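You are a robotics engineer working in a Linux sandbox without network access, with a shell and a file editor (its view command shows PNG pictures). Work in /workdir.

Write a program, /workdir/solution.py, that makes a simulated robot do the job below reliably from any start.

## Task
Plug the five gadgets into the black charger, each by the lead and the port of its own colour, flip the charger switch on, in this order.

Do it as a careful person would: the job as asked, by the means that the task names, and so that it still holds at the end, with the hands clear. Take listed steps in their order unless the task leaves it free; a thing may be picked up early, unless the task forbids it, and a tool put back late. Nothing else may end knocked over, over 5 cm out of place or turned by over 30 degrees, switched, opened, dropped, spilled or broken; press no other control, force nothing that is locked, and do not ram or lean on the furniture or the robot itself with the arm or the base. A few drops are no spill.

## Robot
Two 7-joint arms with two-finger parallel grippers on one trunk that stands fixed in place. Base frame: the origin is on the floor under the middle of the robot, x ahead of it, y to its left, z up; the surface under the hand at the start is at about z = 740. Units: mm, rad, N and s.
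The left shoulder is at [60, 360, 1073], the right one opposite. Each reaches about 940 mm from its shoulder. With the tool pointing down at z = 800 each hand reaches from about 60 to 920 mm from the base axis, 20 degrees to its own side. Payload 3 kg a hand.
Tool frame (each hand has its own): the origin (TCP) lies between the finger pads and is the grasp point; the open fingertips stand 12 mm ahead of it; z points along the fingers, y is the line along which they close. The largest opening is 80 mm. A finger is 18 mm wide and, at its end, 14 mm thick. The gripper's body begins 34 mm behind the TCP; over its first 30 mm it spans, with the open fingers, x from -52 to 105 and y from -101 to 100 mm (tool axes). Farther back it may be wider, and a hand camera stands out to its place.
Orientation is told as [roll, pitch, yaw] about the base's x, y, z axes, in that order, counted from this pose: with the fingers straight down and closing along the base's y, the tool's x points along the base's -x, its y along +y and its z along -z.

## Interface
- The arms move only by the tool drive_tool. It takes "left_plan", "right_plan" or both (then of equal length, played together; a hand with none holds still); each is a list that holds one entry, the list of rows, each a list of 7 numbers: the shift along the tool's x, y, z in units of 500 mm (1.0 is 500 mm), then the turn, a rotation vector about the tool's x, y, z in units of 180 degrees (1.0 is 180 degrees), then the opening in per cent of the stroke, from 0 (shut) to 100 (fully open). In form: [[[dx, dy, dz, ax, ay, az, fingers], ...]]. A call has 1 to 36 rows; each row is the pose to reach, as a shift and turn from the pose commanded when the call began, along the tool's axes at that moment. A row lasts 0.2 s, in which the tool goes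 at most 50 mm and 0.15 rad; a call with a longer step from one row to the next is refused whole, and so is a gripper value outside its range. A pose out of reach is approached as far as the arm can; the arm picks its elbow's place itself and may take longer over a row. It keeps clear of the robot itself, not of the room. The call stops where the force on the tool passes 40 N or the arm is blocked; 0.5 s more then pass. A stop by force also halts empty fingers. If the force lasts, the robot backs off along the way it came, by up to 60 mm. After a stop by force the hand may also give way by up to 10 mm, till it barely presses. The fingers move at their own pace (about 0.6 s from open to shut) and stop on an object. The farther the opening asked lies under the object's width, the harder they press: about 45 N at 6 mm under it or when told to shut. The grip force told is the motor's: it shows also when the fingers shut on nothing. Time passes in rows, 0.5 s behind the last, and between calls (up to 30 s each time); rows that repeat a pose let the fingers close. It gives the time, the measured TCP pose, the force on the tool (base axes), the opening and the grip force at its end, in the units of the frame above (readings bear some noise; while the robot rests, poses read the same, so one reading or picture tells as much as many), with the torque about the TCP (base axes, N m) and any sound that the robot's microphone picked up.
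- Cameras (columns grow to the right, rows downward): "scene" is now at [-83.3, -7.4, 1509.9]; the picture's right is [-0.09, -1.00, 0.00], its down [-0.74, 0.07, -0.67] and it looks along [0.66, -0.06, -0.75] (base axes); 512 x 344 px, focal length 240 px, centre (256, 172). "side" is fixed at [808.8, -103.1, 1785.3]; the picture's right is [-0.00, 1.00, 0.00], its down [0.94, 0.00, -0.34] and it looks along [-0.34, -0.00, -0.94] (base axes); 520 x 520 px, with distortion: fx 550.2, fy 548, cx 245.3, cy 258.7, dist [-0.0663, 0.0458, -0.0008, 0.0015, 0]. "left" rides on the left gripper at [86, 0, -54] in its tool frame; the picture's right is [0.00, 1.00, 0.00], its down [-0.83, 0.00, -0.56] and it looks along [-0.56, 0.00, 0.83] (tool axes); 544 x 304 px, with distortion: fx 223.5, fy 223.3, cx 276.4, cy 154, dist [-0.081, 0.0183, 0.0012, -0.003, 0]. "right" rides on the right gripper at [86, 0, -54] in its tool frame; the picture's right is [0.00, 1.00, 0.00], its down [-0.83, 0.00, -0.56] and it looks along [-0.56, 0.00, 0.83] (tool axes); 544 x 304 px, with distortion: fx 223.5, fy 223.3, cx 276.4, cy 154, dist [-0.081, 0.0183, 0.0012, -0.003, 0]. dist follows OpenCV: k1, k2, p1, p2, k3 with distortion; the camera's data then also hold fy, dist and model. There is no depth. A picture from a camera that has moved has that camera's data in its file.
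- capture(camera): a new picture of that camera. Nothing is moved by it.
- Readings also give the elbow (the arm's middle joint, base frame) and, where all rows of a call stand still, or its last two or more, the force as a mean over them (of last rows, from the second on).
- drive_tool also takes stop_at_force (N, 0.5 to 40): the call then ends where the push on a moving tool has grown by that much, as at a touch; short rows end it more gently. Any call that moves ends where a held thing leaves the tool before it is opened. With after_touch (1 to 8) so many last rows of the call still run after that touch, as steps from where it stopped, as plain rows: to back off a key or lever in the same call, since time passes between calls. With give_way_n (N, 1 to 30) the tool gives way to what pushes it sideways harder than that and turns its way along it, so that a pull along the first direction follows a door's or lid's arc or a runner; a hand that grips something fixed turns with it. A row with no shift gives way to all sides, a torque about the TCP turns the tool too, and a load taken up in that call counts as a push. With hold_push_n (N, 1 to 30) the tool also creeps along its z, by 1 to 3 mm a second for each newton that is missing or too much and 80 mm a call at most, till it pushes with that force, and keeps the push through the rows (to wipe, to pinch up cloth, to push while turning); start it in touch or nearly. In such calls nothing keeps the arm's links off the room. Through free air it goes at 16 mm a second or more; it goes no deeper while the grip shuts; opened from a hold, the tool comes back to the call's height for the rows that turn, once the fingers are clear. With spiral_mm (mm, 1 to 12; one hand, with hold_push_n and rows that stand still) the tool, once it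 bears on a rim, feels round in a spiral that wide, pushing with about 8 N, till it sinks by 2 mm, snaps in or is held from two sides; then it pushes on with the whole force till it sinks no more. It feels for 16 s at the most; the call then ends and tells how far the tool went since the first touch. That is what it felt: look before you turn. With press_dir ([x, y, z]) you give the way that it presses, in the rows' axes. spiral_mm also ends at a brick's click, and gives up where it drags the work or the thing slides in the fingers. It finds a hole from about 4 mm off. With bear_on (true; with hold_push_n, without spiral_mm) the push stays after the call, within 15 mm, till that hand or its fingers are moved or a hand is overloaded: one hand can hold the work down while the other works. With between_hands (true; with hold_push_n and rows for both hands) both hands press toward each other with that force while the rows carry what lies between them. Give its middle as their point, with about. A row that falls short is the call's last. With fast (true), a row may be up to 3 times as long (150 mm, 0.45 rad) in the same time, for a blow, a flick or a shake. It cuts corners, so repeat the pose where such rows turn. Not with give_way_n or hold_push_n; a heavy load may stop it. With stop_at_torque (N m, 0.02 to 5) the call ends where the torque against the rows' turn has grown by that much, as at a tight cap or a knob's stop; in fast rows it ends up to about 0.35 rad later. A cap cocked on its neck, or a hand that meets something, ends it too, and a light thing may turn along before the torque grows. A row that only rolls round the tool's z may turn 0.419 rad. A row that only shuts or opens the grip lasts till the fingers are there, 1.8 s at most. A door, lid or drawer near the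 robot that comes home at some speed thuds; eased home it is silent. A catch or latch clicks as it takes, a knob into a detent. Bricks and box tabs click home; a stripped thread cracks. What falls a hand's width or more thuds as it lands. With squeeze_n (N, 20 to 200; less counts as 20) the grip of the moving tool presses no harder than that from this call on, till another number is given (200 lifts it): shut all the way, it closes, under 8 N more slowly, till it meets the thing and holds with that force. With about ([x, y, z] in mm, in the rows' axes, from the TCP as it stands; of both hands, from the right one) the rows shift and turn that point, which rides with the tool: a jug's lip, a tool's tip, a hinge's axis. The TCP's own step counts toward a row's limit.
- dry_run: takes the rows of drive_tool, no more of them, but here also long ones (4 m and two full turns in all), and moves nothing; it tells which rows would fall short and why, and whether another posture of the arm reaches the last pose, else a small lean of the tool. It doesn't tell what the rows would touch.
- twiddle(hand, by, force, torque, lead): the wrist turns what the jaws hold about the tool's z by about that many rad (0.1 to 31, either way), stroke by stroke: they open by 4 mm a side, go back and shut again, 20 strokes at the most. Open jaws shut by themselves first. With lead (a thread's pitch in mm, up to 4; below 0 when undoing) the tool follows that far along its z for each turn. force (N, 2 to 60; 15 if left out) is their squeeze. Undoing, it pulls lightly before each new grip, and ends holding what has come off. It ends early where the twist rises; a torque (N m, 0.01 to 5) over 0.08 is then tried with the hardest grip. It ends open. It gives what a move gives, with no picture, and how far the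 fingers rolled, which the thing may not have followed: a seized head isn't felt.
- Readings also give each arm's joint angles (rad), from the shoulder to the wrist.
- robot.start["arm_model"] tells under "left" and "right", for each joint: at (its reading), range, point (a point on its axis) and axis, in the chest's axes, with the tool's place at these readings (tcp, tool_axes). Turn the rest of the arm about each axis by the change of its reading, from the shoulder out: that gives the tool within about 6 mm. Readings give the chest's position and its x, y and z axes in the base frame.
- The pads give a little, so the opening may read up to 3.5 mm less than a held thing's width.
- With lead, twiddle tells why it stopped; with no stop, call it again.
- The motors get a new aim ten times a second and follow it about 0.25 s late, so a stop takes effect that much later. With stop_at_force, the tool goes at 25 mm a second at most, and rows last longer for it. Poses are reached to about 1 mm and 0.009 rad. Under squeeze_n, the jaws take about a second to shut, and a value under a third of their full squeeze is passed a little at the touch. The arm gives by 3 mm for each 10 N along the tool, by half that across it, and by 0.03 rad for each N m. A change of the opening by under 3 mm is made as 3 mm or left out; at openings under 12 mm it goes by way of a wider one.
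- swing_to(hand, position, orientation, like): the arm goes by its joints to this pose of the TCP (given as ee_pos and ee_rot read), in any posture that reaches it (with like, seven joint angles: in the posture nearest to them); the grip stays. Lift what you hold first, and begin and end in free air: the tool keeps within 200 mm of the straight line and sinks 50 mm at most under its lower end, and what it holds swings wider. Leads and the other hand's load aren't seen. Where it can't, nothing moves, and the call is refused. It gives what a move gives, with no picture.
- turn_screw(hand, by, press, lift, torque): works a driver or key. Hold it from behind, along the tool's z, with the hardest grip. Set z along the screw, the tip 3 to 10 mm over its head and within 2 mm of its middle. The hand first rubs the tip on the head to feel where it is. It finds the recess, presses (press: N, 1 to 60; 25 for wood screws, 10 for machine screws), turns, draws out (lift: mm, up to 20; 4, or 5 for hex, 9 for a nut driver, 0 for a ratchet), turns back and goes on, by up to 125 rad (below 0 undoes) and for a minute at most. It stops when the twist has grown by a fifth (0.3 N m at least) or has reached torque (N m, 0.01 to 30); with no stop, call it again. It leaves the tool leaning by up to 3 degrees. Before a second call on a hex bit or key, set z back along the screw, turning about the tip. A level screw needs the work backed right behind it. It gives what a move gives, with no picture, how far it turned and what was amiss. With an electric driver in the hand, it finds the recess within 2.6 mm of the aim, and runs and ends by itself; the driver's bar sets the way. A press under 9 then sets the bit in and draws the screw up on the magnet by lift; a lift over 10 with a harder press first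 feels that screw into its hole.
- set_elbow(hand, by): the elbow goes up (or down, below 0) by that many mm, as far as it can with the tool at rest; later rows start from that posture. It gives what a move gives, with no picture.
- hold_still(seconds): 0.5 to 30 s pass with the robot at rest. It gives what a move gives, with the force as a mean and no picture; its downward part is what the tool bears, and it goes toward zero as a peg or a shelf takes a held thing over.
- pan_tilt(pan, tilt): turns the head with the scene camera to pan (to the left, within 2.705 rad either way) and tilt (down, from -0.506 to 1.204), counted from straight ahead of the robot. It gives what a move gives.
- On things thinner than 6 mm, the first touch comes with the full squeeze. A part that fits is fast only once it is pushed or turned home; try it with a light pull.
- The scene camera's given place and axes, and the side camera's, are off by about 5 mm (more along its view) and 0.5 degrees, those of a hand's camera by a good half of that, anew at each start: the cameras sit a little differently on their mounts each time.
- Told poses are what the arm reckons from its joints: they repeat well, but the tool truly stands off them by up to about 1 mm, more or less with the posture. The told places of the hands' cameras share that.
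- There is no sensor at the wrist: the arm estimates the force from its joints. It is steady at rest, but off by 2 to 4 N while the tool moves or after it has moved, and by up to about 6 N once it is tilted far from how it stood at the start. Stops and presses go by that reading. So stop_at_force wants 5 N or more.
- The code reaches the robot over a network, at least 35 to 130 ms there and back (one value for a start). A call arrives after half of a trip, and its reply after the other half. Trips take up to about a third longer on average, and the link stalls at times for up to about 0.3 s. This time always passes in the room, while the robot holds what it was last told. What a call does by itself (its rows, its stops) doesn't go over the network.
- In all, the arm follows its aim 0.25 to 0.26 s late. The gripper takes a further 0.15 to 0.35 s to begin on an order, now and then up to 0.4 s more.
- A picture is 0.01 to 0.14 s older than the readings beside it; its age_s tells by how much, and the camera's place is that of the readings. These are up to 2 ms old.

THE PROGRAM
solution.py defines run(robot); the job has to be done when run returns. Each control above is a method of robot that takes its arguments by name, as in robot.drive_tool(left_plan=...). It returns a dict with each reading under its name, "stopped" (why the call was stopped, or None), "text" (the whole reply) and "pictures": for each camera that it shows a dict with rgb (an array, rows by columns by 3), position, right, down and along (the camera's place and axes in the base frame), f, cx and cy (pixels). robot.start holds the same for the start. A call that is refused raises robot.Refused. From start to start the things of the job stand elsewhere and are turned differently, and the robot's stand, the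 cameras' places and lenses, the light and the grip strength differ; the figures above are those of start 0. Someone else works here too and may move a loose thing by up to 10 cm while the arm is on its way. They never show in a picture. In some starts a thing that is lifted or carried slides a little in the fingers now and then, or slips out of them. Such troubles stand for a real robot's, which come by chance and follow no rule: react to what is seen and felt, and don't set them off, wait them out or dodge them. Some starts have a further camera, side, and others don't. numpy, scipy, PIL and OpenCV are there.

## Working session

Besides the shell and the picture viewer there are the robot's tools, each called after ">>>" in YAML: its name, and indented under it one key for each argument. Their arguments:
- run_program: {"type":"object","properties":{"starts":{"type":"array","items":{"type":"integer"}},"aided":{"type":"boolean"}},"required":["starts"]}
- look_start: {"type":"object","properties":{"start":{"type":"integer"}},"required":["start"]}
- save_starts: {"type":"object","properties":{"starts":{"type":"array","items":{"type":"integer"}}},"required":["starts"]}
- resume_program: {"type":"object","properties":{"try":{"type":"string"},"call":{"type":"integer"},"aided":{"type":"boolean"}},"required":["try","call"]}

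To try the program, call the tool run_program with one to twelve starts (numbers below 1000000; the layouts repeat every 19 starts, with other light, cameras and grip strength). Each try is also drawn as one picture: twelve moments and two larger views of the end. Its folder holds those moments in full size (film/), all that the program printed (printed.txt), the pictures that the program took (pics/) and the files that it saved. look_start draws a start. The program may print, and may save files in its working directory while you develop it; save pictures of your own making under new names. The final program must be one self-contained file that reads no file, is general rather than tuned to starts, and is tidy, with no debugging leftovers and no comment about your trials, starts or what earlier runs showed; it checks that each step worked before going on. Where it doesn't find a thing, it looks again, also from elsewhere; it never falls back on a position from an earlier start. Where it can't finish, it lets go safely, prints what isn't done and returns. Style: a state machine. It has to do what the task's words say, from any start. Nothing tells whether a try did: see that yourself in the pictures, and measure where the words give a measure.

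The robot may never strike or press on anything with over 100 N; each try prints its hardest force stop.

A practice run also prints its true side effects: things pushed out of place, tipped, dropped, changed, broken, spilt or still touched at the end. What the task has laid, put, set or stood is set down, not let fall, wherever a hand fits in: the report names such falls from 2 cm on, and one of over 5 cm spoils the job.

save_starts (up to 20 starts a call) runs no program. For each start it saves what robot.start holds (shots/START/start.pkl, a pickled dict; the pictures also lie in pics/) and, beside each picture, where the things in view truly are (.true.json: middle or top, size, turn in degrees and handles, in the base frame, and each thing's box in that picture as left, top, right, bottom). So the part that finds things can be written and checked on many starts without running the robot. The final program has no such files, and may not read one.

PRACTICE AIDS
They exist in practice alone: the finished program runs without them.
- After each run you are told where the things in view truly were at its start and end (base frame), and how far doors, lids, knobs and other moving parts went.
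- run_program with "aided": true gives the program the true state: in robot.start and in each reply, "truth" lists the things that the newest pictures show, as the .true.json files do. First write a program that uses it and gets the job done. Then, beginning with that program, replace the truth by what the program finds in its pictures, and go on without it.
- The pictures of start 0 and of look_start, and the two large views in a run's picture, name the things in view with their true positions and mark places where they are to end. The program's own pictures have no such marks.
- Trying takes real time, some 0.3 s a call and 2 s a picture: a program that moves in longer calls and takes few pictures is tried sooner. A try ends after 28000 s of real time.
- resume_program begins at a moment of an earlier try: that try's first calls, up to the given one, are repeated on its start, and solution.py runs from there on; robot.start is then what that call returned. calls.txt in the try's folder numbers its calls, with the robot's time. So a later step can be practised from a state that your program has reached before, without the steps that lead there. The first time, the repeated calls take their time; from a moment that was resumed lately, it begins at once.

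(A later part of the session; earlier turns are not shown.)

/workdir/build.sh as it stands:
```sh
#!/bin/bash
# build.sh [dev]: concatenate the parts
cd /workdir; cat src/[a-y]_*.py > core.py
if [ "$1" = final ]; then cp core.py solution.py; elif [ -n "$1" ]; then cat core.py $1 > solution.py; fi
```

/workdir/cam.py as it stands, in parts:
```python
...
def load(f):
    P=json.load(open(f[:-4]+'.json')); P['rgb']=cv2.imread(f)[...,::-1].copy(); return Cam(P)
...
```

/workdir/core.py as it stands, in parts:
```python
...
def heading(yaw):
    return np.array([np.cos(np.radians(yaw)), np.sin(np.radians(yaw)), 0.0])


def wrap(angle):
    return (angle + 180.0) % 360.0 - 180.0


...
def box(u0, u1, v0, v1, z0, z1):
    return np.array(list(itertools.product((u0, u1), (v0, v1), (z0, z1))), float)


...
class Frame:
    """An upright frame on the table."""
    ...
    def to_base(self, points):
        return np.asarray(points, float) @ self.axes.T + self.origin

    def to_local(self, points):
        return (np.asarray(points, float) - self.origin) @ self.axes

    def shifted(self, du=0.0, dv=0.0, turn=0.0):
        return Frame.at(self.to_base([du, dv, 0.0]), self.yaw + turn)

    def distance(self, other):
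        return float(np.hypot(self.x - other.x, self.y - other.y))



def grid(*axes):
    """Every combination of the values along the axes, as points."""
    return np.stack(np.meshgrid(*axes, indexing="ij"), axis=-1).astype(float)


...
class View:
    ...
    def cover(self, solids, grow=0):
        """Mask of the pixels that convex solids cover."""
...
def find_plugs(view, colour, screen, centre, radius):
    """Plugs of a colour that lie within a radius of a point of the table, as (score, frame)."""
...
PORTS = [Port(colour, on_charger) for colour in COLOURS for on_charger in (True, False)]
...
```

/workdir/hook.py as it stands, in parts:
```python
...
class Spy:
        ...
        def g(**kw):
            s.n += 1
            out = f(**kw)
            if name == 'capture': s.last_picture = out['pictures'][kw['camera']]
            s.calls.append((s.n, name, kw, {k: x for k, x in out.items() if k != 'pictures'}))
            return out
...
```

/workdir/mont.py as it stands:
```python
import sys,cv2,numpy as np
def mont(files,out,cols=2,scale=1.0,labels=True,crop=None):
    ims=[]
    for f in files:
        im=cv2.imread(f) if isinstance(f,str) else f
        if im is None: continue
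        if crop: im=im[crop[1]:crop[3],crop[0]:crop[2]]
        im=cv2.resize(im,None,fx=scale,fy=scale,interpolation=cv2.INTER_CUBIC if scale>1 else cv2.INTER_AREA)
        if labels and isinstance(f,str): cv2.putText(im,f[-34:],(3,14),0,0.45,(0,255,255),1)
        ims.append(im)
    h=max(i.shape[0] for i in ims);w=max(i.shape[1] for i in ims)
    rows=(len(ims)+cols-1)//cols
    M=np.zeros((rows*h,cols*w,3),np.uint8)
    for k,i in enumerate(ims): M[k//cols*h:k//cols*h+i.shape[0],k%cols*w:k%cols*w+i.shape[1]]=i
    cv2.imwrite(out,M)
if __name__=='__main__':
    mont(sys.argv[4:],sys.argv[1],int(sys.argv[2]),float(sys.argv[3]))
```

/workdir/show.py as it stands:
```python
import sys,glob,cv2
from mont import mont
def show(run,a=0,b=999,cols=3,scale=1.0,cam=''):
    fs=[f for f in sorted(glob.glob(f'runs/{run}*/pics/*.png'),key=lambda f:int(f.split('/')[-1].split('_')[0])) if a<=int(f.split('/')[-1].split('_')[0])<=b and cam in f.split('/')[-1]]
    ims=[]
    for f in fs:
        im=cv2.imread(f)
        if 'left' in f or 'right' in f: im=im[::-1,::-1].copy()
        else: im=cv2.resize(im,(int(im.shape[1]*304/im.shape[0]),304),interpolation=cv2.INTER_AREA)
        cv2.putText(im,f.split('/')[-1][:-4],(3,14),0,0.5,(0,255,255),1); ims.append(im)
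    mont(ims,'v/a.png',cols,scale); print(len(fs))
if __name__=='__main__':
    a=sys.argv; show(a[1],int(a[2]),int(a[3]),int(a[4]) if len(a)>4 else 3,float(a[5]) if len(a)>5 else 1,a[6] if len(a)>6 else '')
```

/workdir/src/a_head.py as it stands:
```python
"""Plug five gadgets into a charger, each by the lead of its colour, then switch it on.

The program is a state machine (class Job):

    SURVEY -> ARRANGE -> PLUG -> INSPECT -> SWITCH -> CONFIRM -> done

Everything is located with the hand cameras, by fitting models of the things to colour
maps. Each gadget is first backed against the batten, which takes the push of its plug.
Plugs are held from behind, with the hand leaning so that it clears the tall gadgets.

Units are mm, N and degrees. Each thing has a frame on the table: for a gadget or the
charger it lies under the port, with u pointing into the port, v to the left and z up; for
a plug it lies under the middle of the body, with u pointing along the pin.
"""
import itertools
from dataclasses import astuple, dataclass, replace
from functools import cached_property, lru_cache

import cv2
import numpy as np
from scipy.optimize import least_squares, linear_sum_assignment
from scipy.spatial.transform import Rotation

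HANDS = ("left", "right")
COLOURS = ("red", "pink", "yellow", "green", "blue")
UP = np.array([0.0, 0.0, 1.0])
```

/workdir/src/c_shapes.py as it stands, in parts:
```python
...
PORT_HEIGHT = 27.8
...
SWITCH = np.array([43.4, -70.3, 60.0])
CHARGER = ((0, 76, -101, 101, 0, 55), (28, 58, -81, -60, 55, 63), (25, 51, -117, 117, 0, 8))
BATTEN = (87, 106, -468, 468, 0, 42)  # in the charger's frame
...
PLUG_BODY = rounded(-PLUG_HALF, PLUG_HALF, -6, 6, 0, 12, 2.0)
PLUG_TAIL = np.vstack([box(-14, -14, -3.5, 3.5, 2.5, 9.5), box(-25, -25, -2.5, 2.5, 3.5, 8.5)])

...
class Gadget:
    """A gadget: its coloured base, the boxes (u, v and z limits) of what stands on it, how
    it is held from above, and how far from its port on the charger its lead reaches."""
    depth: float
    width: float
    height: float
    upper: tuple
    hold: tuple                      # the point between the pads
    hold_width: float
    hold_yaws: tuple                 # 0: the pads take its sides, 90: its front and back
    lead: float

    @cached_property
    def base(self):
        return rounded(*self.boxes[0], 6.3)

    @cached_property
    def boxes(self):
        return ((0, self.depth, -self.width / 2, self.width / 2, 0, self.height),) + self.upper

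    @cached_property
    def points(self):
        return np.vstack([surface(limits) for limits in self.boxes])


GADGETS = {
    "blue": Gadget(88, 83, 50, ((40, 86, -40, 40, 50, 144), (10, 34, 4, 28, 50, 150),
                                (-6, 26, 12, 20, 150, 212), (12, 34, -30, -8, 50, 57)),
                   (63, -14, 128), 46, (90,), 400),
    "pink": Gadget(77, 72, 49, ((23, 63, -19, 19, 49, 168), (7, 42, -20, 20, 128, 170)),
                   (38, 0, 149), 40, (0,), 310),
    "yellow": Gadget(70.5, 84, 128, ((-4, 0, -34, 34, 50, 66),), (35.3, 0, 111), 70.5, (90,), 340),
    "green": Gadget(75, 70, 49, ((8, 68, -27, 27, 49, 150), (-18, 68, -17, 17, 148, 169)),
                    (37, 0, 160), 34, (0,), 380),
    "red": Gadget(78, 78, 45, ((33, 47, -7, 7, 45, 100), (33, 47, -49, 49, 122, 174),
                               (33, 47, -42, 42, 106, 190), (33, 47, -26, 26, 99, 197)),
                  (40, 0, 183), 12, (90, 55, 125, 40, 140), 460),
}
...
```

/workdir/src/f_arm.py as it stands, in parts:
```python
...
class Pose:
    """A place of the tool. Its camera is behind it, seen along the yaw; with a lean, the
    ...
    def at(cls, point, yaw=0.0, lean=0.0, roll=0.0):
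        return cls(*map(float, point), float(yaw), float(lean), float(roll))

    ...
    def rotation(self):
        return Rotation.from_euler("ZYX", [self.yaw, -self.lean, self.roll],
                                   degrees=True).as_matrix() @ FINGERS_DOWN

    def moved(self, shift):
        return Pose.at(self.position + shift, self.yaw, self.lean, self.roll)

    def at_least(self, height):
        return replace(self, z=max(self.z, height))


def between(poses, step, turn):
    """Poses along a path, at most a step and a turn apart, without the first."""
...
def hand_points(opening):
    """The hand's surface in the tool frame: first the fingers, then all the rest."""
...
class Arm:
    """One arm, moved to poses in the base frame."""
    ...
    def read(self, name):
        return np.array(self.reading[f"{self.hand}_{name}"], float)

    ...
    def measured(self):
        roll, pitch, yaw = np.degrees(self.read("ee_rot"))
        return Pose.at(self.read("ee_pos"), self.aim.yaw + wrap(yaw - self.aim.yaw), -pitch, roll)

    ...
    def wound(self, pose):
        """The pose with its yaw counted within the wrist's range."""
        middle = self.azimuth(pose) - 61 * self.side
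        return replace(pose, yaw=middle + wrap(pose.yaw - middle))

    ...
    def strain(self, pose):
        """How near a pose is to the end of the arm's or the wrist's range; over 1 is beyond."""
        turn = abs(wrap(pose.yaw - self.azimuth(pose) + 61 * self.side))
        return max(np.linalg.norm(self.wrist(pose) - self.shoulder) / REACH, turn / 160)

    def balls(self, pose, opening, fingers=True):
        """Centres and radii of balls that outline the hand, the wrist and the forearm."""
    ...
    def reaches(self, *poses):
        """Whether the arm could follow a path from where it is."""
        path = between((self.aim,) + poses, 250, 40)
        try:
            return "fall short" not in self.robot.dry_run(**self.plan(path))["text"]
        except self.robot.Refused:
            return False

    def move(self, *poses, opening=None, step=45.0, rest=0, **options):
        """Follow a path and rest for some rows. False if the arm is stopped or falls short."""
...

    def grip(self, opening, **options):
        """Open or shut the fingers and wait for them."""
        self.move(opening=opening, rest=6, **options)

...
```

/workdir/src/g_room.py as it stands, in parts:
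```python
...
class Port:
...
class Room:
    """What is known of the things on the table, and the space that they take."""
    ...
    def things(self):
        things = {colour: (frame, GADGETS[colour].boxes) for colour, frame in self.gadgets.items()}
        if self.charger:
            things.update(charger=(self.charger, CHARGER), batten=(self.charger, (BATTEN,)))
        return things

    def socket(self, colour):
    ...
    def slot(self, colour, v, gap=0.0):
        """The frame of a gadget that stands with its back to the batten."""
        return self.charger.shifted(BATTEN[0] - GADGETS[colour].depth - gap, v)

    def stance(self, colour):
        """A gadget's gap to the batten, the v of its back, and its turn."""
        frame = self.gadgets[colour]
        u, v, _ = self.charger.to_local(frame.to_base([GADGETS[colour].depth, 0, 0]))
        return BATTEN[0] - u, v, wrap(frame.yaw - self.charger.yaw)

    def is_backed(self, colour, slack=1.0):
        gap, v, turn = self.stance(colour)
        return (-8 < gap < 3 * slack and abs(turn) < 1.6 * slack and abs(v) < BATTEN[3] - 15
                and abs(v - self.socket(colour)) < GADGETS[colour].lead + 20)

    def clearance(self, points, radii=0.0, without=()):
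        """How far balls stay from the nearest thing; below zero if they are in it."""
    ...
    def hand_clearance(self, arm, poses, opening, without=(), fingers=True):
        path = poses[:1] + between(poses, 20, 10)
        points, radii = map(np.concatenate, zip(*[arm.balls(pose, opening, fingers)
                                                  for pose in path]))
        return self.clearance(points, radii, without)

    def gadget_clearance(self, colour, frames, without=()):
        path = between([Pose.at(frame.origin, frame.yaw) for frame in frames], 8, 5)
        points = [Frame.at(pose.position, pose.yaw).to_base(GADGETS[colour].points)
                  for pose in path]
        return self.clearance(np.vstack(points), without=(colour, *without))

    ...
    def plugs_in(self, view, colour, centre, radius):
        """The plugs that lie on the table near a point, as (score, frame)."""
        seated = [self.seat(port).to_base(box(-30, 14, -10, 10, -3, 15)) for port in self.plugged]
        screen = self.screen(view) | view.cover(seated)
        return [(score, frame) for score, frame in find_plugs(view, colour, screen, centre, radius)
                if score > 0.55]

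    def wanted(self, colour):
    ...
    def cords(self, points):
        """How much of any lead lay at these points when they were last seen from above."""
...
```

```bash
cd /workdir; sed -i 's/^from scipy.optimize import least_squares, linear_sum_assignment/from scipy.optimize import least_squares, linear_sum_assignment, nnls/; s/^from functools import cached_property, lru_cache/from functools import cached_property, lru_cache, partial/; s/^import itertools/import itertools\nfrom collections import Counter/' src/a_head.py
cat > src/h_plan.py <<'E'


# --------------------------------------------------------------------------- planning

PLUG_OPENING, PUSH_OPENING = 24.0, 36.0
PORT_SIGHTS = ((-70, 0, 130), (-50, 0, 66), (-60, 22, 95), (-60, -22, 95), (-95, 0, 80))


@dataclass(frozen=True)
class Grasp:
    """How the hand stands to a plug: its angles, and how far along the plug and above the
    table the fingertips are."""
    lean: float
    roll: float = 0.0
    turn: float = 0.0
    along: float = -5.0
    lift: float = 1.0

    @cached_property
    def tips(self):
        half = PLUG_OPENING / 2 + 14
        return box(-9, 9, -half, half, 12, 12) @ Pose(0, 0, 0, self.turn, self.lean,
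                                                      self.roll).rotation.T

    @cached_property
    def landing(self):
        """Points beside the plug that the fingers sweep as they shut."""
        return grid(self.along + np.arange(-11, 12, 2), np.r_[-28:-9:2, 10:29:2], [3])[:, :, 0]

    def pose(self, plug):
        u, v, _ = self.tips.mean(axis=0)
        return Pose.at(plug.to_base([self.along - u, -v, self.lift - self.tips[:, 2].min()]),
                       plug.yaw + self.turn, self.lean, self.roll)


FIRM_GRASPS = [Grasp(lean) for lean in (25, 30, 18)]
ANY_GRASPS = [Grasp(lean, roll, turn, along) for roll in (0, 10, -10, 20, -20)
              for turn in (0, 180) for lean in (15, 0) for along in (-3, 4, -10)]


class Planner:
    """Finds moves that the arms can make without touching what they shouldn't."""

    def __init__(self, room, arms):
        self.room, self.arms = room, arms

    def nearer_first(self, point):
        return sorted(self.arms, key=lambda arm: -arm.side * point[1])

    def fits(self, arm, poses, opening, margin, **options):
        return (max(map(arm.strain, poses)) < 0.99
                and self.room.hand_clearance(arm, poses, opening, **options) >= margin)

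    def first_fit(self, arm, poses, opening, margin=12):
        return next((pose for pose in poses if self.fits(arm, [pose], opening, margin)), None)

    def routes(self, arm, goal, opening):
        """Free paths to a pose, the shortest first."""
        room, ends = self.room, [arm.aim, arm.wound(goal)]
        margin = min([11] + [room.hand_clearance(arm, [pose], opening) for pose in ends]) - 1
        front = room.charger.x if room.charger else np.inf
        paths = {}
        for height, back in itertools.product((0, 130, 200, 290), (-np.inf, 110, 170)):
            limit = front - back if back > 0 else np.inf
            paths[tuple(replace(pose.at_least(room.table + height), x=min(pose.x, limit))
                        for pose in ends)] = None
        for path in sorted(([ends[0], *middle, ends[1]] for middle in paths),
                           key=lambda path: len(between(path, 10, 90))):
            if room.hand_clearance(arm, path, opening) >= margin:
                yield path[1:]

    def slots(self):
        """For each gadget the v at which it is to be backed: all in a row beside the charger,
        each as near as can be to where a push would bring it."""
        room, slots = self.room, {}
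        natural = {}
        for colour in COLOURS:
            gap, v, turn = room.stance(colour)
            natural[colour] = v + max(gap, 0) * np.tan(np.radians(turn / 2))
        for side in (1, -1):
            row = sorted((colour for colour in COLOURS if side * GADGETS[colour].side > 0),
                         key=lambda colour: side * natural[colour])
            halves = np.array([GADGETS[colour].width / 2 + 2.5 for colour in row])
            packed = CHARGER[2][3] + 1 + 2 * np.cumsum(halves) - halves
            spare = BATTEN[3] - 30 - packed[-1]
            wish = np.clip([side * natural[colour] for colour in row] - packed, 0, spare)
            weights = np.array([5.0 if room.is_backed(colour) else 1.0 for colour in row])
            gaps, _ = nnls(np.tri(len(row)) * weights[:, None], wish * weights)
            slots.update(zip(row, side * (packed + np.cumsum(gaps))))
        return slots

    def gadget_sight(self, arm, colour):
        frame = self.room.gadgets[colour]
        return self.first_fit(arm, [Pose.at(frame.to_base(point), frame.yaw, lean)
                                    for point, lean in (((-85, 0, 150), 0), ((-70, 0, 200), -5),
                                                        ((-60, 0, 260), -15), ((-150, 0, 260), 0))], 80)

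    def push(self, arm, colour, v):
        """Poses in which the fingertips push a gadget's face till it is nearly backed."""
        room, depth = self.room, GADGETS[colour].depth
        gap, now, turn = room.stance(colour)
        if gap < -8 or abs(v - now - gap * np.tan(np.radians(turn / 2))) > 0.15 * gap + 4:
            return None
        backs = [frame.shifted(depth) for frame in (room.gadgets[colour], room.slot(colour, v))]
        backs = [Pose.at(back.origin, back.yaw) for back in backs]
        frames = [Frame.at(back.position, back.yaw).shifted(-depth)
                  for back in backs[:1] + between(backs, 10, 4)]
        if room.gadget_clearance(colour, frames, without=("batten",)) < -1:
            return None
        frames = [frames[0].shifted(-12)] + frames
        for lean, height in ((35, 32), (40, 40)):
            tip = 12 * np.sin(np.radians(lean)) + 9 * np.cos(np.radians(lean))
            poses = [Pose.at(frame.to_base([-tip, 0, height]), frame.yaw, lean) for frame in frames]
            above = poses[0].moved(40 * UP - 20 * heading(poses[0].yaw))
            if (self.fits(arm, [above] + poses, PUSH_OPENING, 3, without=(colour,))
                    and room.hand_clearance(arm, poses[1:2], PUSH_OPENING, fingers=False) > 2):
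                return [above] + poses
        return None

    def carry(self, arm, colour, v):
        """The opening and the poses with which a gadget is taken from above and set in its slot."""
        room, gadget = self.room, GADGETS[colour]
        start, goal = room.gadgets[colour], room.slot(colour, v, gap=3)
        opening = min(80, gadget.hold_width + 45)
        for hold_yaw, lean, flip in itertools.product(
                gadget.hold_yaws, (0, 12, -12, 24, -24, 32, 40), (0, 180)):
            grip = arm.wound(Pose.at(start.to_base(gadget.hold), start.yaw + hold_yaw + flip, lean))
            above = grip.moved(45 * UP)
            if not self.fits(arm, [above, grip], opening, 2.5):
                continue
            held = (start.shifted(*gadget.hold[:2], hold_yaw - gadget.hold_yaws[0])
                    .shifted(-gadget.hold[0], -gadget.hold[1]))
            for lift, corner in itertools.product(
                    (16, 49, 62), (goal, replace(held, y=goal.y), replace(goal, y=held.y),
                                   replace(goal, x=held.x))):
                frames = [replace(frame, z=frame.z + lift) for frame in (held, corner, goal)] + [goal]
                poses = [Pose.at(frame.to_base(gadget.hold), grip.yaw + frame.yaw - held.yaw, lean)
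                         for frame in frames]
                if (self.fits(arm, [grip] + poses, opening, 3, without=(colour,))
                        and room.gadget_clearance(colour, frames[:-1]) > min(
                            3, room.gadget_clearance(colour, frames[:1] * 2) - 1,
                            room.gadget_clearance(colour, frames[2:3] * 2) - 1)
                        and room.gadget_clearance(colour, frames[2:]) > 0):
                    return opening, [above, grip] + poses
        return None

    def can_take(self, arm, grasp, plug):
        pose = grasp.pose(plug)
        return self.fits(arm, [pose.moved(50 * UP), pose], PLUG_OPENING, 3)

    def can_insert(self, arm, grasp, port):
        seat = self.room.seat(port)
        home = grasp.pose(seat)
        return self.fits(arm, [grasp.pose(seat.shifted(-25)), home,
                               home.moved(-45 * home.rotation[:, 2])], PLUG_OPENING, 1.5,
                         without=(port,))

    def firm_grasp(self, arm, plug, port):
        """A grasp in which an arm can take a plug and put it in a port, or None."""
        seat = self.room.seat(port)
        for grasp in FIRM_GRASPS:
            turn = arm.wound(grasp.pose(plug)).yaw - arm.wound(grasp.pose(seat)).yaw
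            if (abs(turn) < 150 and self.can_insert(arm, grasp, port)
                    and self.can_take(arm, grasp, plug)):
                return grasp
        return None

    def any_grasp(self, arm, plug):
        """A grasp in which an arm can move a plug, with as little lead under its fingers as can be."""
        def cost(grasp):
            turn = arm.wound(grasp.pose(plug)).yaw - grasp.turn
            return (400 * self.room.cords(plug.to_base(grasp.landing)).mean()
                    + abs(grasp.roll) + 0.1 * grasp.turn + 0.2 * max(abs(turn) - 130, 0))

        return next((grasp for grasp in sorted(ANY_GRASPS, key=cost)
                     if self.can_take(arm, grasp, plug)), None)

    def lies_free(self, plug):
        """Whether no lead lies across a plug or where the fingers have to go."""
        beside = grid(np.arange(-14, 27, 2), (-13, -11, 11, 13), [3])[:, :, 0]
        return all(np.sum(self.room.cords(plug.to_base(points)) > 0.5) <= 2
                   for points in (beside, FIRM_GRASPS[0].landing))

    def plug_sight(self, arm, plug):
        poses = [Pose.at(plug.origin + ahead * heading(yaw) + height * UP, yaw, lean)
                 for ahead, height, lean in ((45, 80, -5), (45, 130, -10), (70, 250, -25))
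                 for yaw in (plug.yaw, plug.yaw + 180, 0)]
        return self.first_fit(arm, poses, PLUG_OPENING, 8)

    def resting_place(self, arm, grasp, plug, port):
        """A clear place to lay a plug, from which a hand can put it in its port."""
        room = self.room
        places = room.charger.to_base(grid(np.arange(-300, -109, 15), np.arange(-330, 331, 15), [0])
                                      .reshape(-1, 3))
        places = places[places[:, 0] > 380]
        zone = grid(np.arange(-45, 36, 5), np.arange(-36, 37, 4), [3]).reshape(-1, 3)
        options = []
        for yaw in (-35, 0, 35):
            cost = (4000 * room.cords(places[:, None] + Frame(0, 0, 0, yaw).to_base(zone)).mean(axis=1)
                    + 0.15 * np.linalg.norm(places - plug.origin, axis=1)
                    + 0.1 * np.linalg.norm(places - room.frame(port).origin, axis=1)
                    + 0.2 * abs(wrap(yaw - plug.yaw)))
            options += [(cost, Frame.at(place, yaw)) for cost, place in zip(cost, places)]
        anchors = [room.frame(other) for other in room.plugged if other.colour == port.colour]
        takers = [taker for taker in self.arms
                  if any(self.can_insert(taker, firm, port) for firm in FIRM_GRASPS)]
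        for _, place in sorted(options, key=lambda option: option[0]):
            if (all(place.distance(anchor) < GADGETS[port.colour].lead - 40 for anchor in anchors)
                    and any(taker.strain(FIRM_GRASPS[1].pose(place)) < 0.93 for taker in takers)
                    and self.can_take(arm, grasp, place)
                    and self.can_take(arm, grasp, place.shifted(-50))
                    and any(self.firm_grasp(taker, place, port) for taker in takers)):
                return place
        return None

    def rake(self, arm, plug):
        """A pose in which the shut fingertips stand on or just beyond a plug."""
        poses = [Pose.at(plug.origin + [beyond, 0, 16], 0, 28) for beyond in range(24, -5, -4)]
        return next((pose for pose in poses if self.fits(arm, [pose.moved(50 * UP), pose], 0, 2)),
                    None)

    def switch_press(self):
        """The arm and the pose in which a corner of the shut fingers touches the switch's far end."""
        point = self.room.charger.to_base(SWITCH + [10, 0, 3])
        options = []
        for arm, yaw, lean, roll in itertools.product(self.arms, (0, 90, -90), (0, 12, -12, 24, -24),
                                                      (0, 15, -15)):
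            pose = Pose(0, 0, 0, yaw, lean, roll)
            tips = box(-9, 9, -14, 14, 12, 12) @ pose.rotation.T
            lowest = tips[tips[:, 2] < tips[:, 2].min() + 1]
            middle = lowest.mean(axis=0)
            if np.ptp(lowest[:, 0]) < 5:
                pose = pose.moved(point - middle)
                if arm.strain(pose) < 0.97:
                    options.append((self.room.hand_clearance(arm, [pose.moved(30 * UP), pose], 0,
                                                             fingers=False), arm, pose))
        return max(options, key=lambda option: option[0])[1:]
E
python - <<'E'
import re
p='/workdir/src/c_shapes.py'; s=open(p).read()
s=s.replace('''    it is held from above, and how far from its port on the charger its lead reaches."""''','''    it is held from above, its side of the charger, and how far its lead reaches."""''')
s=s.replace("    lead: float\n","    side: int\n    lead: float\n")
s=s.replace("46, (90,), 400)","46, (90,), 1, 400)").replace("40, (0,), 310)","40, (0,), 1, 310)").replace("70.5, (90,), 340)","70.5, (90,), -1, 340)").replace("34, (0,), 380)","34, (0,), -1, 380)").replace("140), 460)","140), -1, 460)")
s=s.replace("PLUG_TAIL = ","SEATED_PLUG = (-42, 0, -6, 6, 15, PORT_HEIGHT + 6)  # in its port's frame\nPLUG_TAIL = ")
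open(p,'w').write(s)
p='/workdir/src/g_room.py'; s=open(p).read()
s=s.replace('''batten=(self.charger, (BATTEN,)))
''','''batten=(self.charger, (BATTEN,)))
        things.update({port: (self.frame(port), (SEATED_PLUG,)) for port in self.plugged})
''')
s=s.replace('''        points, radii = map(np.concatenate, zip(*[arm.balls(pose, opening, fingers)
                                                  for pose in path]))
        return self.clearance(points, radii, without)
''','''        points, radii = map(np.concatenate, zip(*[arm.balls(pose, opening, fingers)
                                                  for pose in path]))
        lowest = min(np.min(hand_points(0)[1] @ pose.rotation[2]) + pose.z for pose in path)
        return min(self.clearance(points, radii, without), lowest - self.table - 9)
''')
s=s.replace('''        seated = [self.seat(port).to_base(box(-30, 14, -10, 10, -3, 15)) for port in self.plugged]
        screen = self.screen(view) | view.cover(seated)
        return [(score, frame) for score, frame in find_plugs(view, colour, screen, centre, radius)
                if score > 0.55]
''','''        return [(score, frame) for score, frame
                in find_plugs(view, colour, self.screen(view), centre, radius) if score > 0.55]
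''')
open(p,'w').write(s)
p='/workdir/src/f_arm.py'; s=open(p).read()
s=s.replace('''    def grip(self''','''    def press(self, start, direction, lead, limit):
        """Push along the line from a pose, never aiming more than a lead ahead of the tool, till
        it gets no farther or passes a limit. Returns how far along the line it is."""
        before, depth = -np.inf, (self.measured.position - start.position) @ direction
        while before + 0.3 < depth < limit:
            self.move(start.moved((depth + lead) * direction), step=2, rest=1)
            before, depth = depth, (self.measured.position - start.position) @ direction
        return float(depth)

    def grip(self''')
open(p,'w').write(s)
E
./build.sh; cat > t11.py <<'E'
from dev import *
import pickle,sys
class FR:
    def __init__(s,n): s.start=pickle.load(open(f'shots/{n}/start.pkl','rb'))
def mk(s):
    D=pickle.load(open('rooms.pkl','rb'))[s]
    R=Room(); R.charger=Frame(*D['charger']); R.gadgets={c:Frame(*f) for c,f in D['gadgets'].items()}; R.ring_colours=D['rings']; R.loose={c:[Frame(*f) for f in D['loose'][c]] for c in COLOURS}
    arms=[Arm(FR(s%19),h) for h in HANDS]; return R,arms,Planner(R,arms)
if __name__=='__main__':
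  for s in range(114,124):
    R,arms,P=mk(s); t=time.time(); out=[]
    for it in range(8):
        sl=P.slots(); todo=[c for c in COLOURS if not (R.is_backed(c) and abs(R.stance(c)[1]-sl[c])<5)]
        if not todo: break
        m=next(((k,c,a,p) for k,f in (('push',P.push),('carry',P.carry)) for c in todo for a in P.nearer_first(R.gadgets[c].origin) if (p:=f(a,c,sl[c]))),None)
        if not m: out.append(('STUCK',todo,sl)); break
        k,c,a,p=m; out.append((k[0]+c[0]+a.hand[0].upper(),round(sl[c]))+((np.round(astuple(p[1][1])[3:5]).tolist(),round(p[1][2].z-p[1][1].z)) if k=='carry' else ())+(() if P.gadget_sight(a,c) else ('nosight',))); R.gadgets[c]=R.slot(c,sl[c])
    print(s%19,round(time.time()-t,1),out); t=time.time(); out=[]
    for c in COLOURS:
        for port in (Port(c,True),Port(c,False)):
            o=''
            for f in R.loose[c]:
                d=[(a.hand[0].upper(),g.lean) for a in arms if (g:=P.firm_grasp(a,f,port))]
                if d: o+=str(d[0][0])+str(d[0][1])
                else:
                    d=[(a,g) for a in arms if (g:=P.any_grasp(a,f))]
                    if not d: o+='RAKE'+str([bool(P.rake(a,f)) for a in arms])
                    else: o+='r'+d[0][0].hand[0]+str(int(d[0][1].roll))+('f' if d[0][1].turn else '')+('' if P.resting_place(*d[0],f,port) else 'NOPLACE')
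                o+=' '
            out.append(c[0]+'CG'[not port.on_charger]+':'+o)
    a,p=P.switch_press()
    print('    ',round(time.time()-t,1),'|'.join(out),a.hand,astuple(p)[3:],round(R.hand_clearance(a,[p],0,fingers=False)))
E
python t11.py
```

```text
Still running in the background as job /tmp/bash_jobs.1000/6caee14e58d3 (pid 2924).
```

```bash
cd /workdir; cat /tmp/bash_jobs.1000/6caee14e58d3/stdout /tmp/bash_jobs.1000/6caee14e58d3/stderr; ls /tmp/bash_jobs.1000/6caee14e58d3; ps aux | grep t11 | head
```

```text
0 0.1 [('ppL', 190), ('pgR', -274), ('prR', -417), ('pbL', 312)]
     84.1 rC:L25 L25 |rG:rl0 rl0 |pC:R25 R25 |pG:R25 R25 |yC:rl10 rl20 |yG:rl10NOPLACE rl20NOPLACE |gC:L25 L25 |gG:rl0NOPLACE rl0NOPLACE |bC:R25 R25 |bG:rl0f rl0f  right (90.0, -24.0, 15.0) 30
1 0.2 [('prR', -420), ('pgR', -269), ('pbL', 303), ('ppL', 181), ('cyR', -162, [85.0, -12.0], 16)]
     150.4 rC:L25 L25 |rG:rl0 rl0 |pC:R25 R25 |pG:R25 R25 |yC:L25 rl10 |yG:rl0NOPLACE rl10NOPLACE |gC:L25 L25 |gG:rl0NOPLACE rl0NOPLACE |bC:R25 R25 |bG:rl0 rl0  right (90.0, -24.0, -15.0) 30
2 0.3 [('prR', -416), ('pbL', 306), ('ppL', 180), ('cyR', -197, [65.0, -12.0], 16), ('pgR', -291)]
     86.8 rC:L25 L25 |rG:rl0 rl0 |pC:R25 R25 |pG:R25 R25 |yC:L25 rl10 |yG:rl0NOPLACE rl10NOPLACE |gC:L25 L25 |gG:rl0NOPLACE rl0NOPLACE |bC:R25 R25 |bG:rl0 rl0f  right (90.0, -24.0, -15.0) 30
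3 0.1 [('prR', -399), ('pgR', -282), ('cpL', 179, [4.0, 0.0], 16), ('pbL', 285), ('STUCK', ['yellow'], {'pink': np.float64(178.7607349314095), 'blue': np.float64(284.5627952305114), 'yellow': np.float64(-162.5), 'green': np.float64(-282.49504850743926), 'red': np.float64(-399.2273651931349)})]
     41.3 rC:L25 L25 |rG:rl0 rl0 |pC:R25 rl10f |pG:R25 rl10f |yC:rl10 rl10 |yG:rl10NOPLACE rl10NOPLACE |gC:L25 L25 |gG:rl0NOPLACE rl0NOPLACE |bC:R25 R25 |bG:rl0f rl0f  left (0.0, 12.0, 0.0) 30
4 0.1 [('prR', -390), ('ppL', 182), ('pbL', 288), ('cyR', -162, [97.0, -12.0], 16), ('pgR', -275)]
     108.0 rC:L25 rl10 |rG:rl0 rl10 |pC:rl10f rl20f |pG:rl10f rl20f |yC:L25 L25 |yG:rl0NOPLACE rl10NOPLACE |gC:L25 L25 |gG:rl0NOPLACE rl0NOPLACE |bC:R25 R25 |bG:rl0 rl0  right (90.0, -24.0, 15.0) 30
5 0.1 [('prR', -402), ('ppL', 206), ('pbL', 314), ('cyR', -162, [105.0, -12.0], 16), ('pgR', -281)]
     113.1 rC:L25 L25 |rG:rl0 rl0 |pC:R25 R25 |pG:R25 R25 |yC:L25 L25 |yG:rl0NOPLACE rl10NOPLACE |gC:L25 L25 |gG:rl0NOPLACE rl0NOPLACE |bC:R25 R25 |bG:rl0f rl0f  right (90.0, -24.0, -15.0) 30
6 0.1 [('ppL', 181), ('pgR', -308), ('prR', -407), ('pyR', -174), ('pbL', 290)]
     105.8 rC:L25 L25 |rG:rl0 rl0 |pC:R25 R25 |pG:rl0f rl10f |yC:L25 rl10 |yG:rl0NOPLACE rl10NOPLACE |gC:L25 L25 |gG:rl0NOPLACE rl0NOPLACE |bC:R25 R25 |bG:rl0 rl0f  left (0.0, 24.0, -15.0) -3
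7 0.1 [('ppL', 170), ('pbL', 283), ('cyR', -162, [102.0, -12.0], 16), ('cgR', -257, [13.0, 0.0], 16), ('STUCK', ['red'], {'pink': np.float64(170.06179643237508), 'blue': np.float64(282.5361016132094), 'yellow': np.float64(-162.5), 'green': np.float64(-256.18949098803984), 'red': np.float64(-335.18949098803984)})]
     83.3 rC:L25 L25 |rG:rl0NOPLACE rl0NOPLACE |pC:R25 R25 |pG:R25 R25 |yC:L25 rl10 |yG:rl0NOPLACE rl10NOPLACE |gC:L25 L25 |gG:rl0NOPLACE rl0NOPLACE |bC:R25 R25 |bG:rl0 rl0  right (90.0, -12.0, -15.0) 13
8 0.1 [('prR', -421), ('pgR', -281), ('pyR', -177), ('pbL', 324), ('ppL', 192)]
     116.1 rC:L25 L25 |rG:rl0 rl0 |pC:R25 rl0 |pG:rl0 rl0 |yC:L25 rl10 |yG:rl0NOPLACE rl10NOPLACE |gC:L25 L25 |gG:rl0NOPLACE rl0NOPLACE |bC:R25 R25 |bG:rl0f rl0f  left (0.0, 24.0, -15.0) -3
9 0.2 [('pbL', 282), ('ppL', 158), ('crR', -414, [94.0, 0.0], 16), ('cyR', -172, [-90.0, 0.0], 16), ('pgR', -283)]
     84.7 rC:L25 L25 |rG:rl0 rl0 |pC:rl10f rl20f |pG:rl10f rl20f |yC:L25 L25 |yG:rl0NOPLACE rl0NOPLACE |gC:L25 L25 |gG:rl0NOPLACE rl0NOPLACE |bC:R25 R25 |bG:R25 R25  right (90.0, -24.0, -15.0) 30
pid
rc
stderr
stdout
waiter
agent     3057  0.0  0.0   4320  2644 ?        S    14:58   0:00 grep t11
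```

```bash
cd /workdir; cat > t12.py <<'E'
from t11 import *
def worst(R,arm,poses,opening,without=(),fingers=True):
    out=[]
    for name in R.things():
        if name in without: continue
        others=tuple(n for n in R.things() if n!=name)
        best=(99,)
        for pose in poses[:1]+between(poses,20,10):
            P,r=arm.balls(pose,opening,fingers)
            if R.clearance(P,r,others)<min(best[0],6):
                d=[R.clearance(P[i:i+1],r[i:i+1],others) for i in range(len(P))]; i=int(np.argmin(d))
                best=(round(d[i],1),str(name),((P[i]-pose.position)@pose.rotation).round().tolist(),R.things()[name][0].to_local(P[i]).round().tolist())
        if best[0]<6: out.append(best)
    return out
if __name__=='__main__':
    R,arms,P=mk(114); sl=P.slots()
    for c in COLOURS: R.gadgets[c]=R.slot(c,sl[c])
    for port in PORTS:
        a=P.nearer_first(R.frame(port).origin)[0]
        for g in FIRM_GRASPS:
            home=g.pose(R.seat(port))
            print(port,g.lean,P.can_insert(a,g,port),round(a.strain(home),2),worst(R,a,[home,home.moved(-45*home.rotation[:,2])],24))
E
python t12.py
```

```text
the red port of the charger 25 True 0.7 []
the red port of the charger 30 True 0.69 []
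the red port of the charger 18 True 0.72 []
the red gadget 25 True 0.64 []
the red gadget 30 True 0.63 []
the red gadget 18 True 0.66 []
the pink port of the charger 25 True 0.74 []
the pink port of the charger 30 True 0.73 []
the pink port of the charger 18 True 0.76 []
the pink gadget 25 True 0.68 []
the pink gadget 30 True 0.67 []
the pink gadget 18 True 0.7 [(4.4, 'pink', [-52.0, 0.0, -63.0], [3.0, 0.0, 127.0])]
the yellow port of the charger 25 True 0.75 []
the yellow port of the charger 30 True 0.74 []
the yellow port of the charger 18 True 0.77 []
the yellow gadget 25 False 0.65 [(-4.0, 'yellow', [-52.0, -0.0, -45.0], [4.0, -0.0, 100.0])]
the yellow gadget 30 True 0.64 [(2.5, 'yellow', [-52.0, -18.0, -45.0], [-2.0, -18.0, 103.0])]
the yellow gadget 18 False 0.67 [(-12.8, 'yellow', [-52.0, -9.0, -45.0], [13.0, -9.0, 96.0]), (5.6, 'green', [-31.0, -96.0, -113.0], [-24.0, 3.0, 154.0])]
the green port of the charger 25 True 0.68 []
the green port of the charger 30 True 0.66 []
the green port of the charger 18 True 0.7 []
the green gadget 25 False 0.63 [(0.8, 'green', [-52.0, -9.0, -54.0], [-19.0, -9.0, 149.0])]
the green gadget 30 True 0.62 []
the green gadget 18 False 0.65 [(-10.4, 'green', [-52.0, -0.0, -81.0], [-8.0, -0.0, 159.0])]
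the blue port of the charger 25 True 0.72 []
the blue port of the charger 30 True 0.71 []
the blue port of the charger 18 True 0.74 []
the blue gadget 25 True 0.62 []
the blue gadget 30 True 0.61 []
the blue gadget 18 False 0.64 [(-2.8, 'blue', [-52.0, 18.0, -45.0], [13.0, 18.0, 96.0])]
```

```bash
cd /workdir; ls runs/003_start0/pics | head -40; python show.py 003_start0 0 999 4 0.75
```

```text
000_left.json
000_left.png
000_right.json
000_right.png
000_scene.json
000_scene.png
000_side.json
000_side.png
004_left.json
004_left.png
006_left.json
006_left.png
009_left.json
009_left.png
011_left.json
011_left.png
013_left.json
013_left.png
016_left.json
016_left.png
018_left.json
018_left.png
020_left.json
020_left.png
024_right.json
024_right.png
027_right.json
027_right.png
029_right.json
029_right.png
031_right.json
031_right.png
034_right.json
034_right.png
036_right.json
036_right.png
039_right.json
039_right.png
041_right.json
041_right.png
23
```

View /workdir/v/a.png

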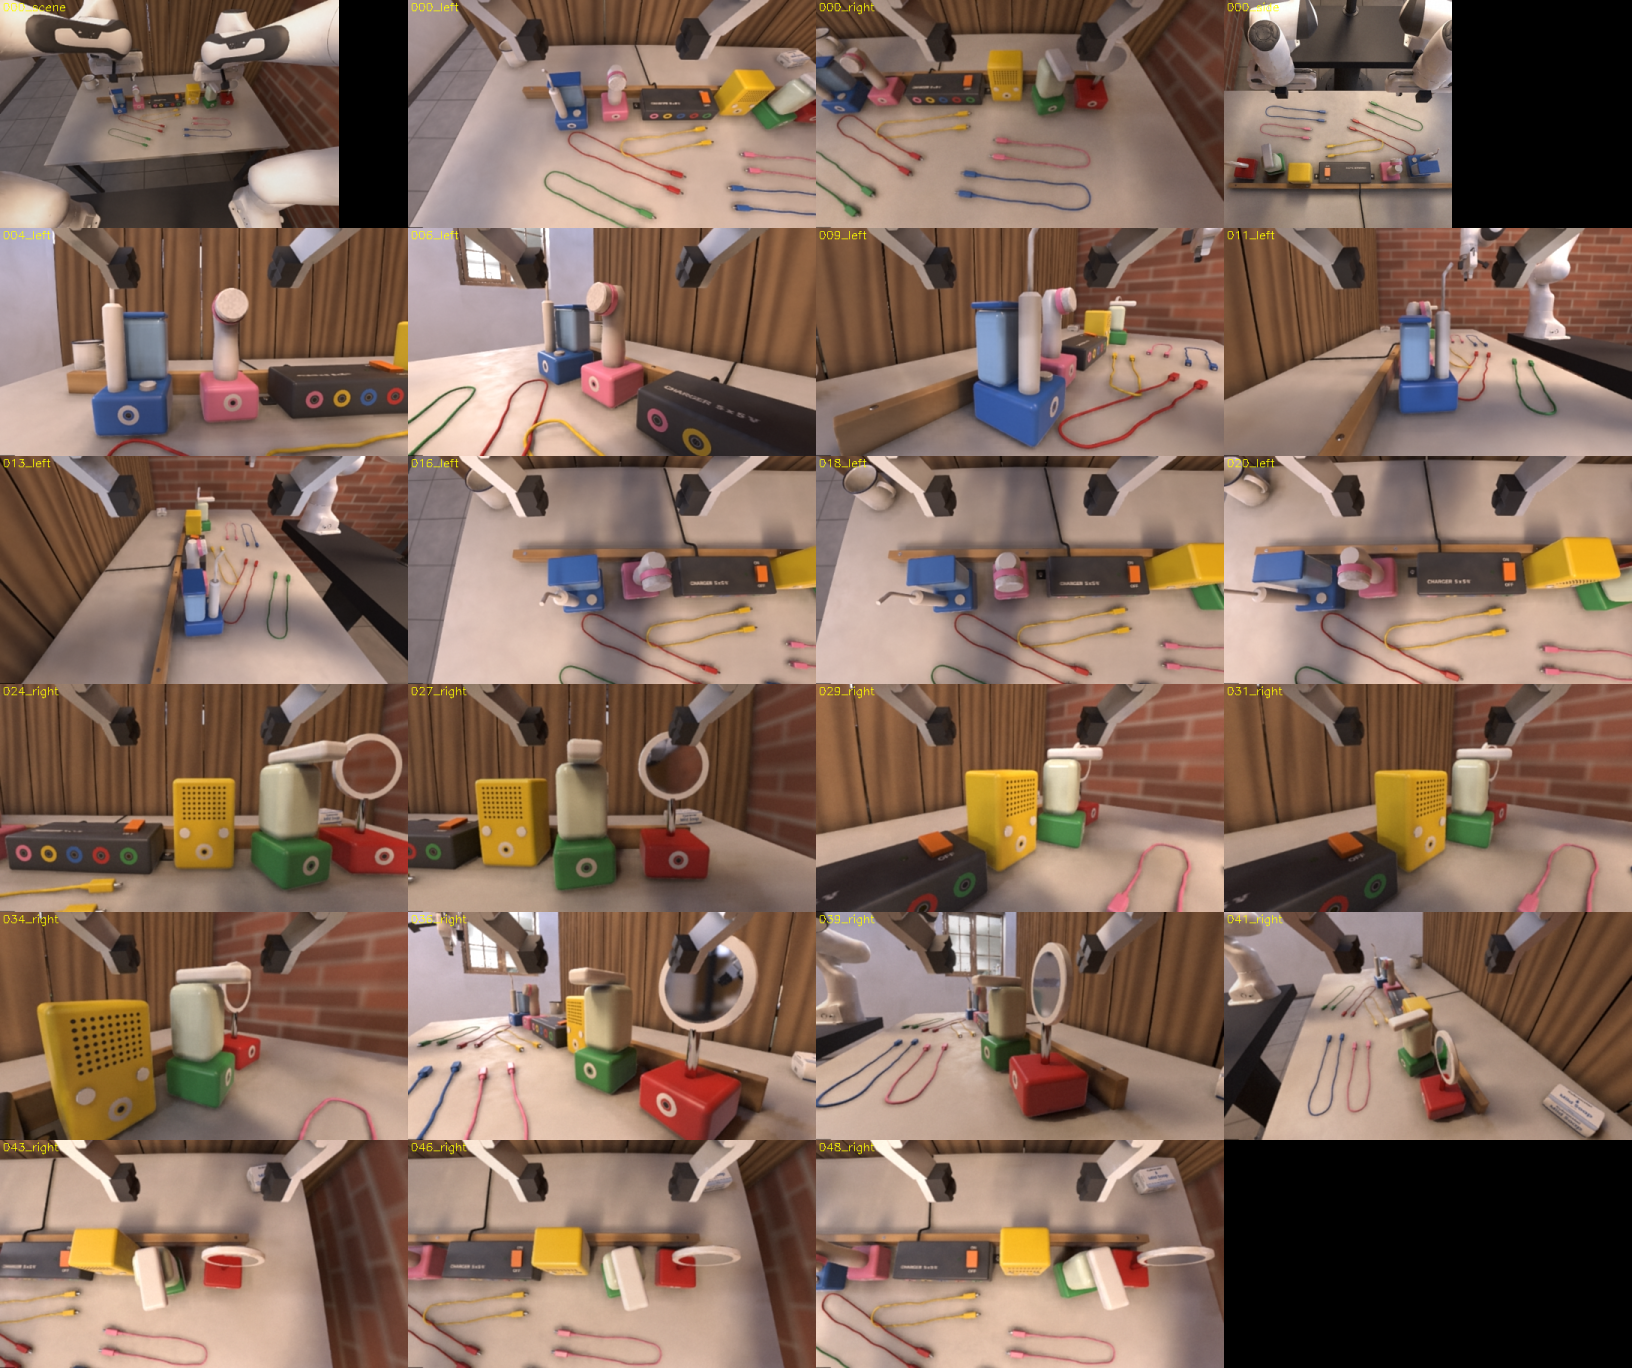

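```bash
cd /workdir; sed -i 's/^FIRM_GRASPS = .*/FIRM_GRASPS = [Grasp(24), Grasp(28, along=-8), Grasp(17)]/' src/h_plan.py; sed -i 's/lowest - self.table - 9/lowest - self.table - 8/' src/g_room.py; ./build.sh; cat > t13.py <<'E'
from t12 import *
def why(s,colour,done):
    R,arms,P=mk(s); sl=P.slots()
    for c in done: R.gadgets[c]=R.slot(c,sl[c])
    a=P.nearer_first(R.gadgets[colour].origin)[0]; v=sl[colour]; depth=GADGETS[colour].depth
    gap,now,turn=R.stance(colour); print(s%19,colour,np.round([gap,now,turn,v],1))
    backs = [frame.shifted(depth) for frame in (R.gadgets[colour], R.slot(colour, v))]
    backs = [Pose.at(back.origin, back.yaw) for back in backs]
    frames = [Frame.at(back.position, back.yaw).shifted(-depth) for back in backs[:1] + between(backs, 10, 4)]
    print('  gclear',R.gadget_clearance(colour, frames, without=("batten",)))
    frames = [frames[0].shifted(-12)] + frames
    for lean, height in ((35, 32), (40, 40)):
        tip = 12 * np.sin(np.radians(lean)) + 9 * np.cos(np.radians(lean))
        poses = [Pose.at(frame.to_base([-tip, 0, height]), frame.yaw, lean) for frame in frames]
        print('  ',lean,worst(R,a,poses,36,(colour,)),worst(R,a,poses[1:2],36,fingers=False))
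why(117,'pink',['blue']); why(118,'yellow',[]); why(118,'green',[]);why(121,'green',[]); why(123,'red',[]); why(123,'yellow',[]); why(123,'green',[]); why(116,'yellow',[])
E
python t13.py
```

```text
3 pink [ 57.3 176.7   4.1 178.8]
  gclear 23.091811644204526
   35 [] []
   40 [] []
4 yellow [  38.3 -164.2    6.9 -162.5]
  gclear 3.5
   35 [(-4.9, 'green', [-21.0, -101.0, -34.0], [13.0, 6.0, 72.0])] [(-2.5, 'yellow', [-52.0, -18.0, -45.0], [3.0, -18.0, 99.0])]
   40 [(-1.1, 'green', [-21.0, -101.0, -34.0], [9.0, 6.0, 80.0])] [(3.7, 'yellow', [-52.0, 18.0, -45.0], [-4.0, 18.0, 108.0])]
4 green [  25.6 -274.2   -4.  -275.1]
  gclear 21.72628617647144
   35 [(-16.4, 'yellow', [-21.0, 101.0, -34.0], [16.0, -4.0, 72.0])] [(1.0, 'yellow', [-21.0, 101.0, -34.0], [-1.0, 6.0, 72.0]), (5.5, 'green', [-52.0, 9.0, -45.0], [3.0, 9.0, 99.0])]
   40 [(-12.6, 'yellow', [-21.0, 101.0, -34.0], [13.0, -3.0, 80.0])] [(4.7, 'yellow', [-21.0, 101.0, -34.0], [-5.0, 6.0, 80.0])]
7 green [  22.9 -271.4   13.  -256.7]
  gclear 13.198935669748934
   35 [(-34.6, 'yellow', [-21.0, 101.0, -34.0], [36.0, 6.0, 72.0])] [(0.9, 'yellow', [-21.0, 77.0, -34.0], [-1.0, -39.0, 72.0]), (5.5, 'green', [-52.0, -0.0, -45.0], [3.0, 0.0, 99.0])]
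   40 [(-34.8, 'yellow', [-21.0, 89.0, -45.0], [36.0, 3.0, 88.0])] [(4.8, 'yellow', [-21.0, 77.0, -34.0], [-5.0, -39.0, 80.0])]
9 red [   2.3 -414.4    4.2 -414.3]
  gclear 30.0
   35 [(-4.9, 'green', [-11.0, 101.0, -34.0], [16.0, -22.0, 66.0])] [(2.2, 'green', [-21.0, 101.0, -45.0], [8.0, -29.0, 81.0])]
   40 [(-5.1, 'green', [-21.0, 101.0, -45.0], [13.0, -22.0, 88.0])] [(2.3, 'green', [-21.0, 101.0, -34.0], [10.0, -29.0, 80.0])]
9 yellow [  41.  -172.3    0.5 -172.2]
  gclear 13.170541535923633
   35 [(-10.8, 'green', [-21.0, -101.0, -34.0], [36.0, 16.0, 72.0])] [(-2.5, 'yellow', [-52.0, 9.0, -45.0], [3.0, 9.0, 99.0])]
   40 [(-10.4, 'green', [-21.0, -101.0, -34.0], [32.0, 17.0, 80.0])] [(3.7, 'yellow', [-52.0, -18.0, -45.0], [-4.0, -18.0, 108.0])]
9 green [  46.4 -285.4    5.7 -283.1]
  gclear 30.0
   35 [(-19.9, 'yellow', [-21.0, 101.0, -34.0], [20.0, -9.0, 72.0])] [(5.5, 'green', [-52.0, 9.0, -45.0], [3.0, 9.0, 99.0])]
   40 [(-16.1, 'yellow', [-21.0, 101.0, -34.0], [16.0, -9.0, 80.0])] []
2 yellow [  89.  -177.1  -24.9 -196.7]
  gclear 6.729629567097206
   35 [(-11.5, 'green', [-21.0, -89.0, -34.0], [20.0, -8.0, 72.0])] [(-2.5, 'yellow', [-52.0, -9.0, -45.0], [3.0, -9.0, 99.0])]
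   40 [(-7.7, 'green', [-21.0, -89.0, -34.0], [16.0, -8.0, 80.0])] [(3.7, 'yellow', [-52.0, 9.0, -45.0], [-4.0, 9.0, 108.0])]
```

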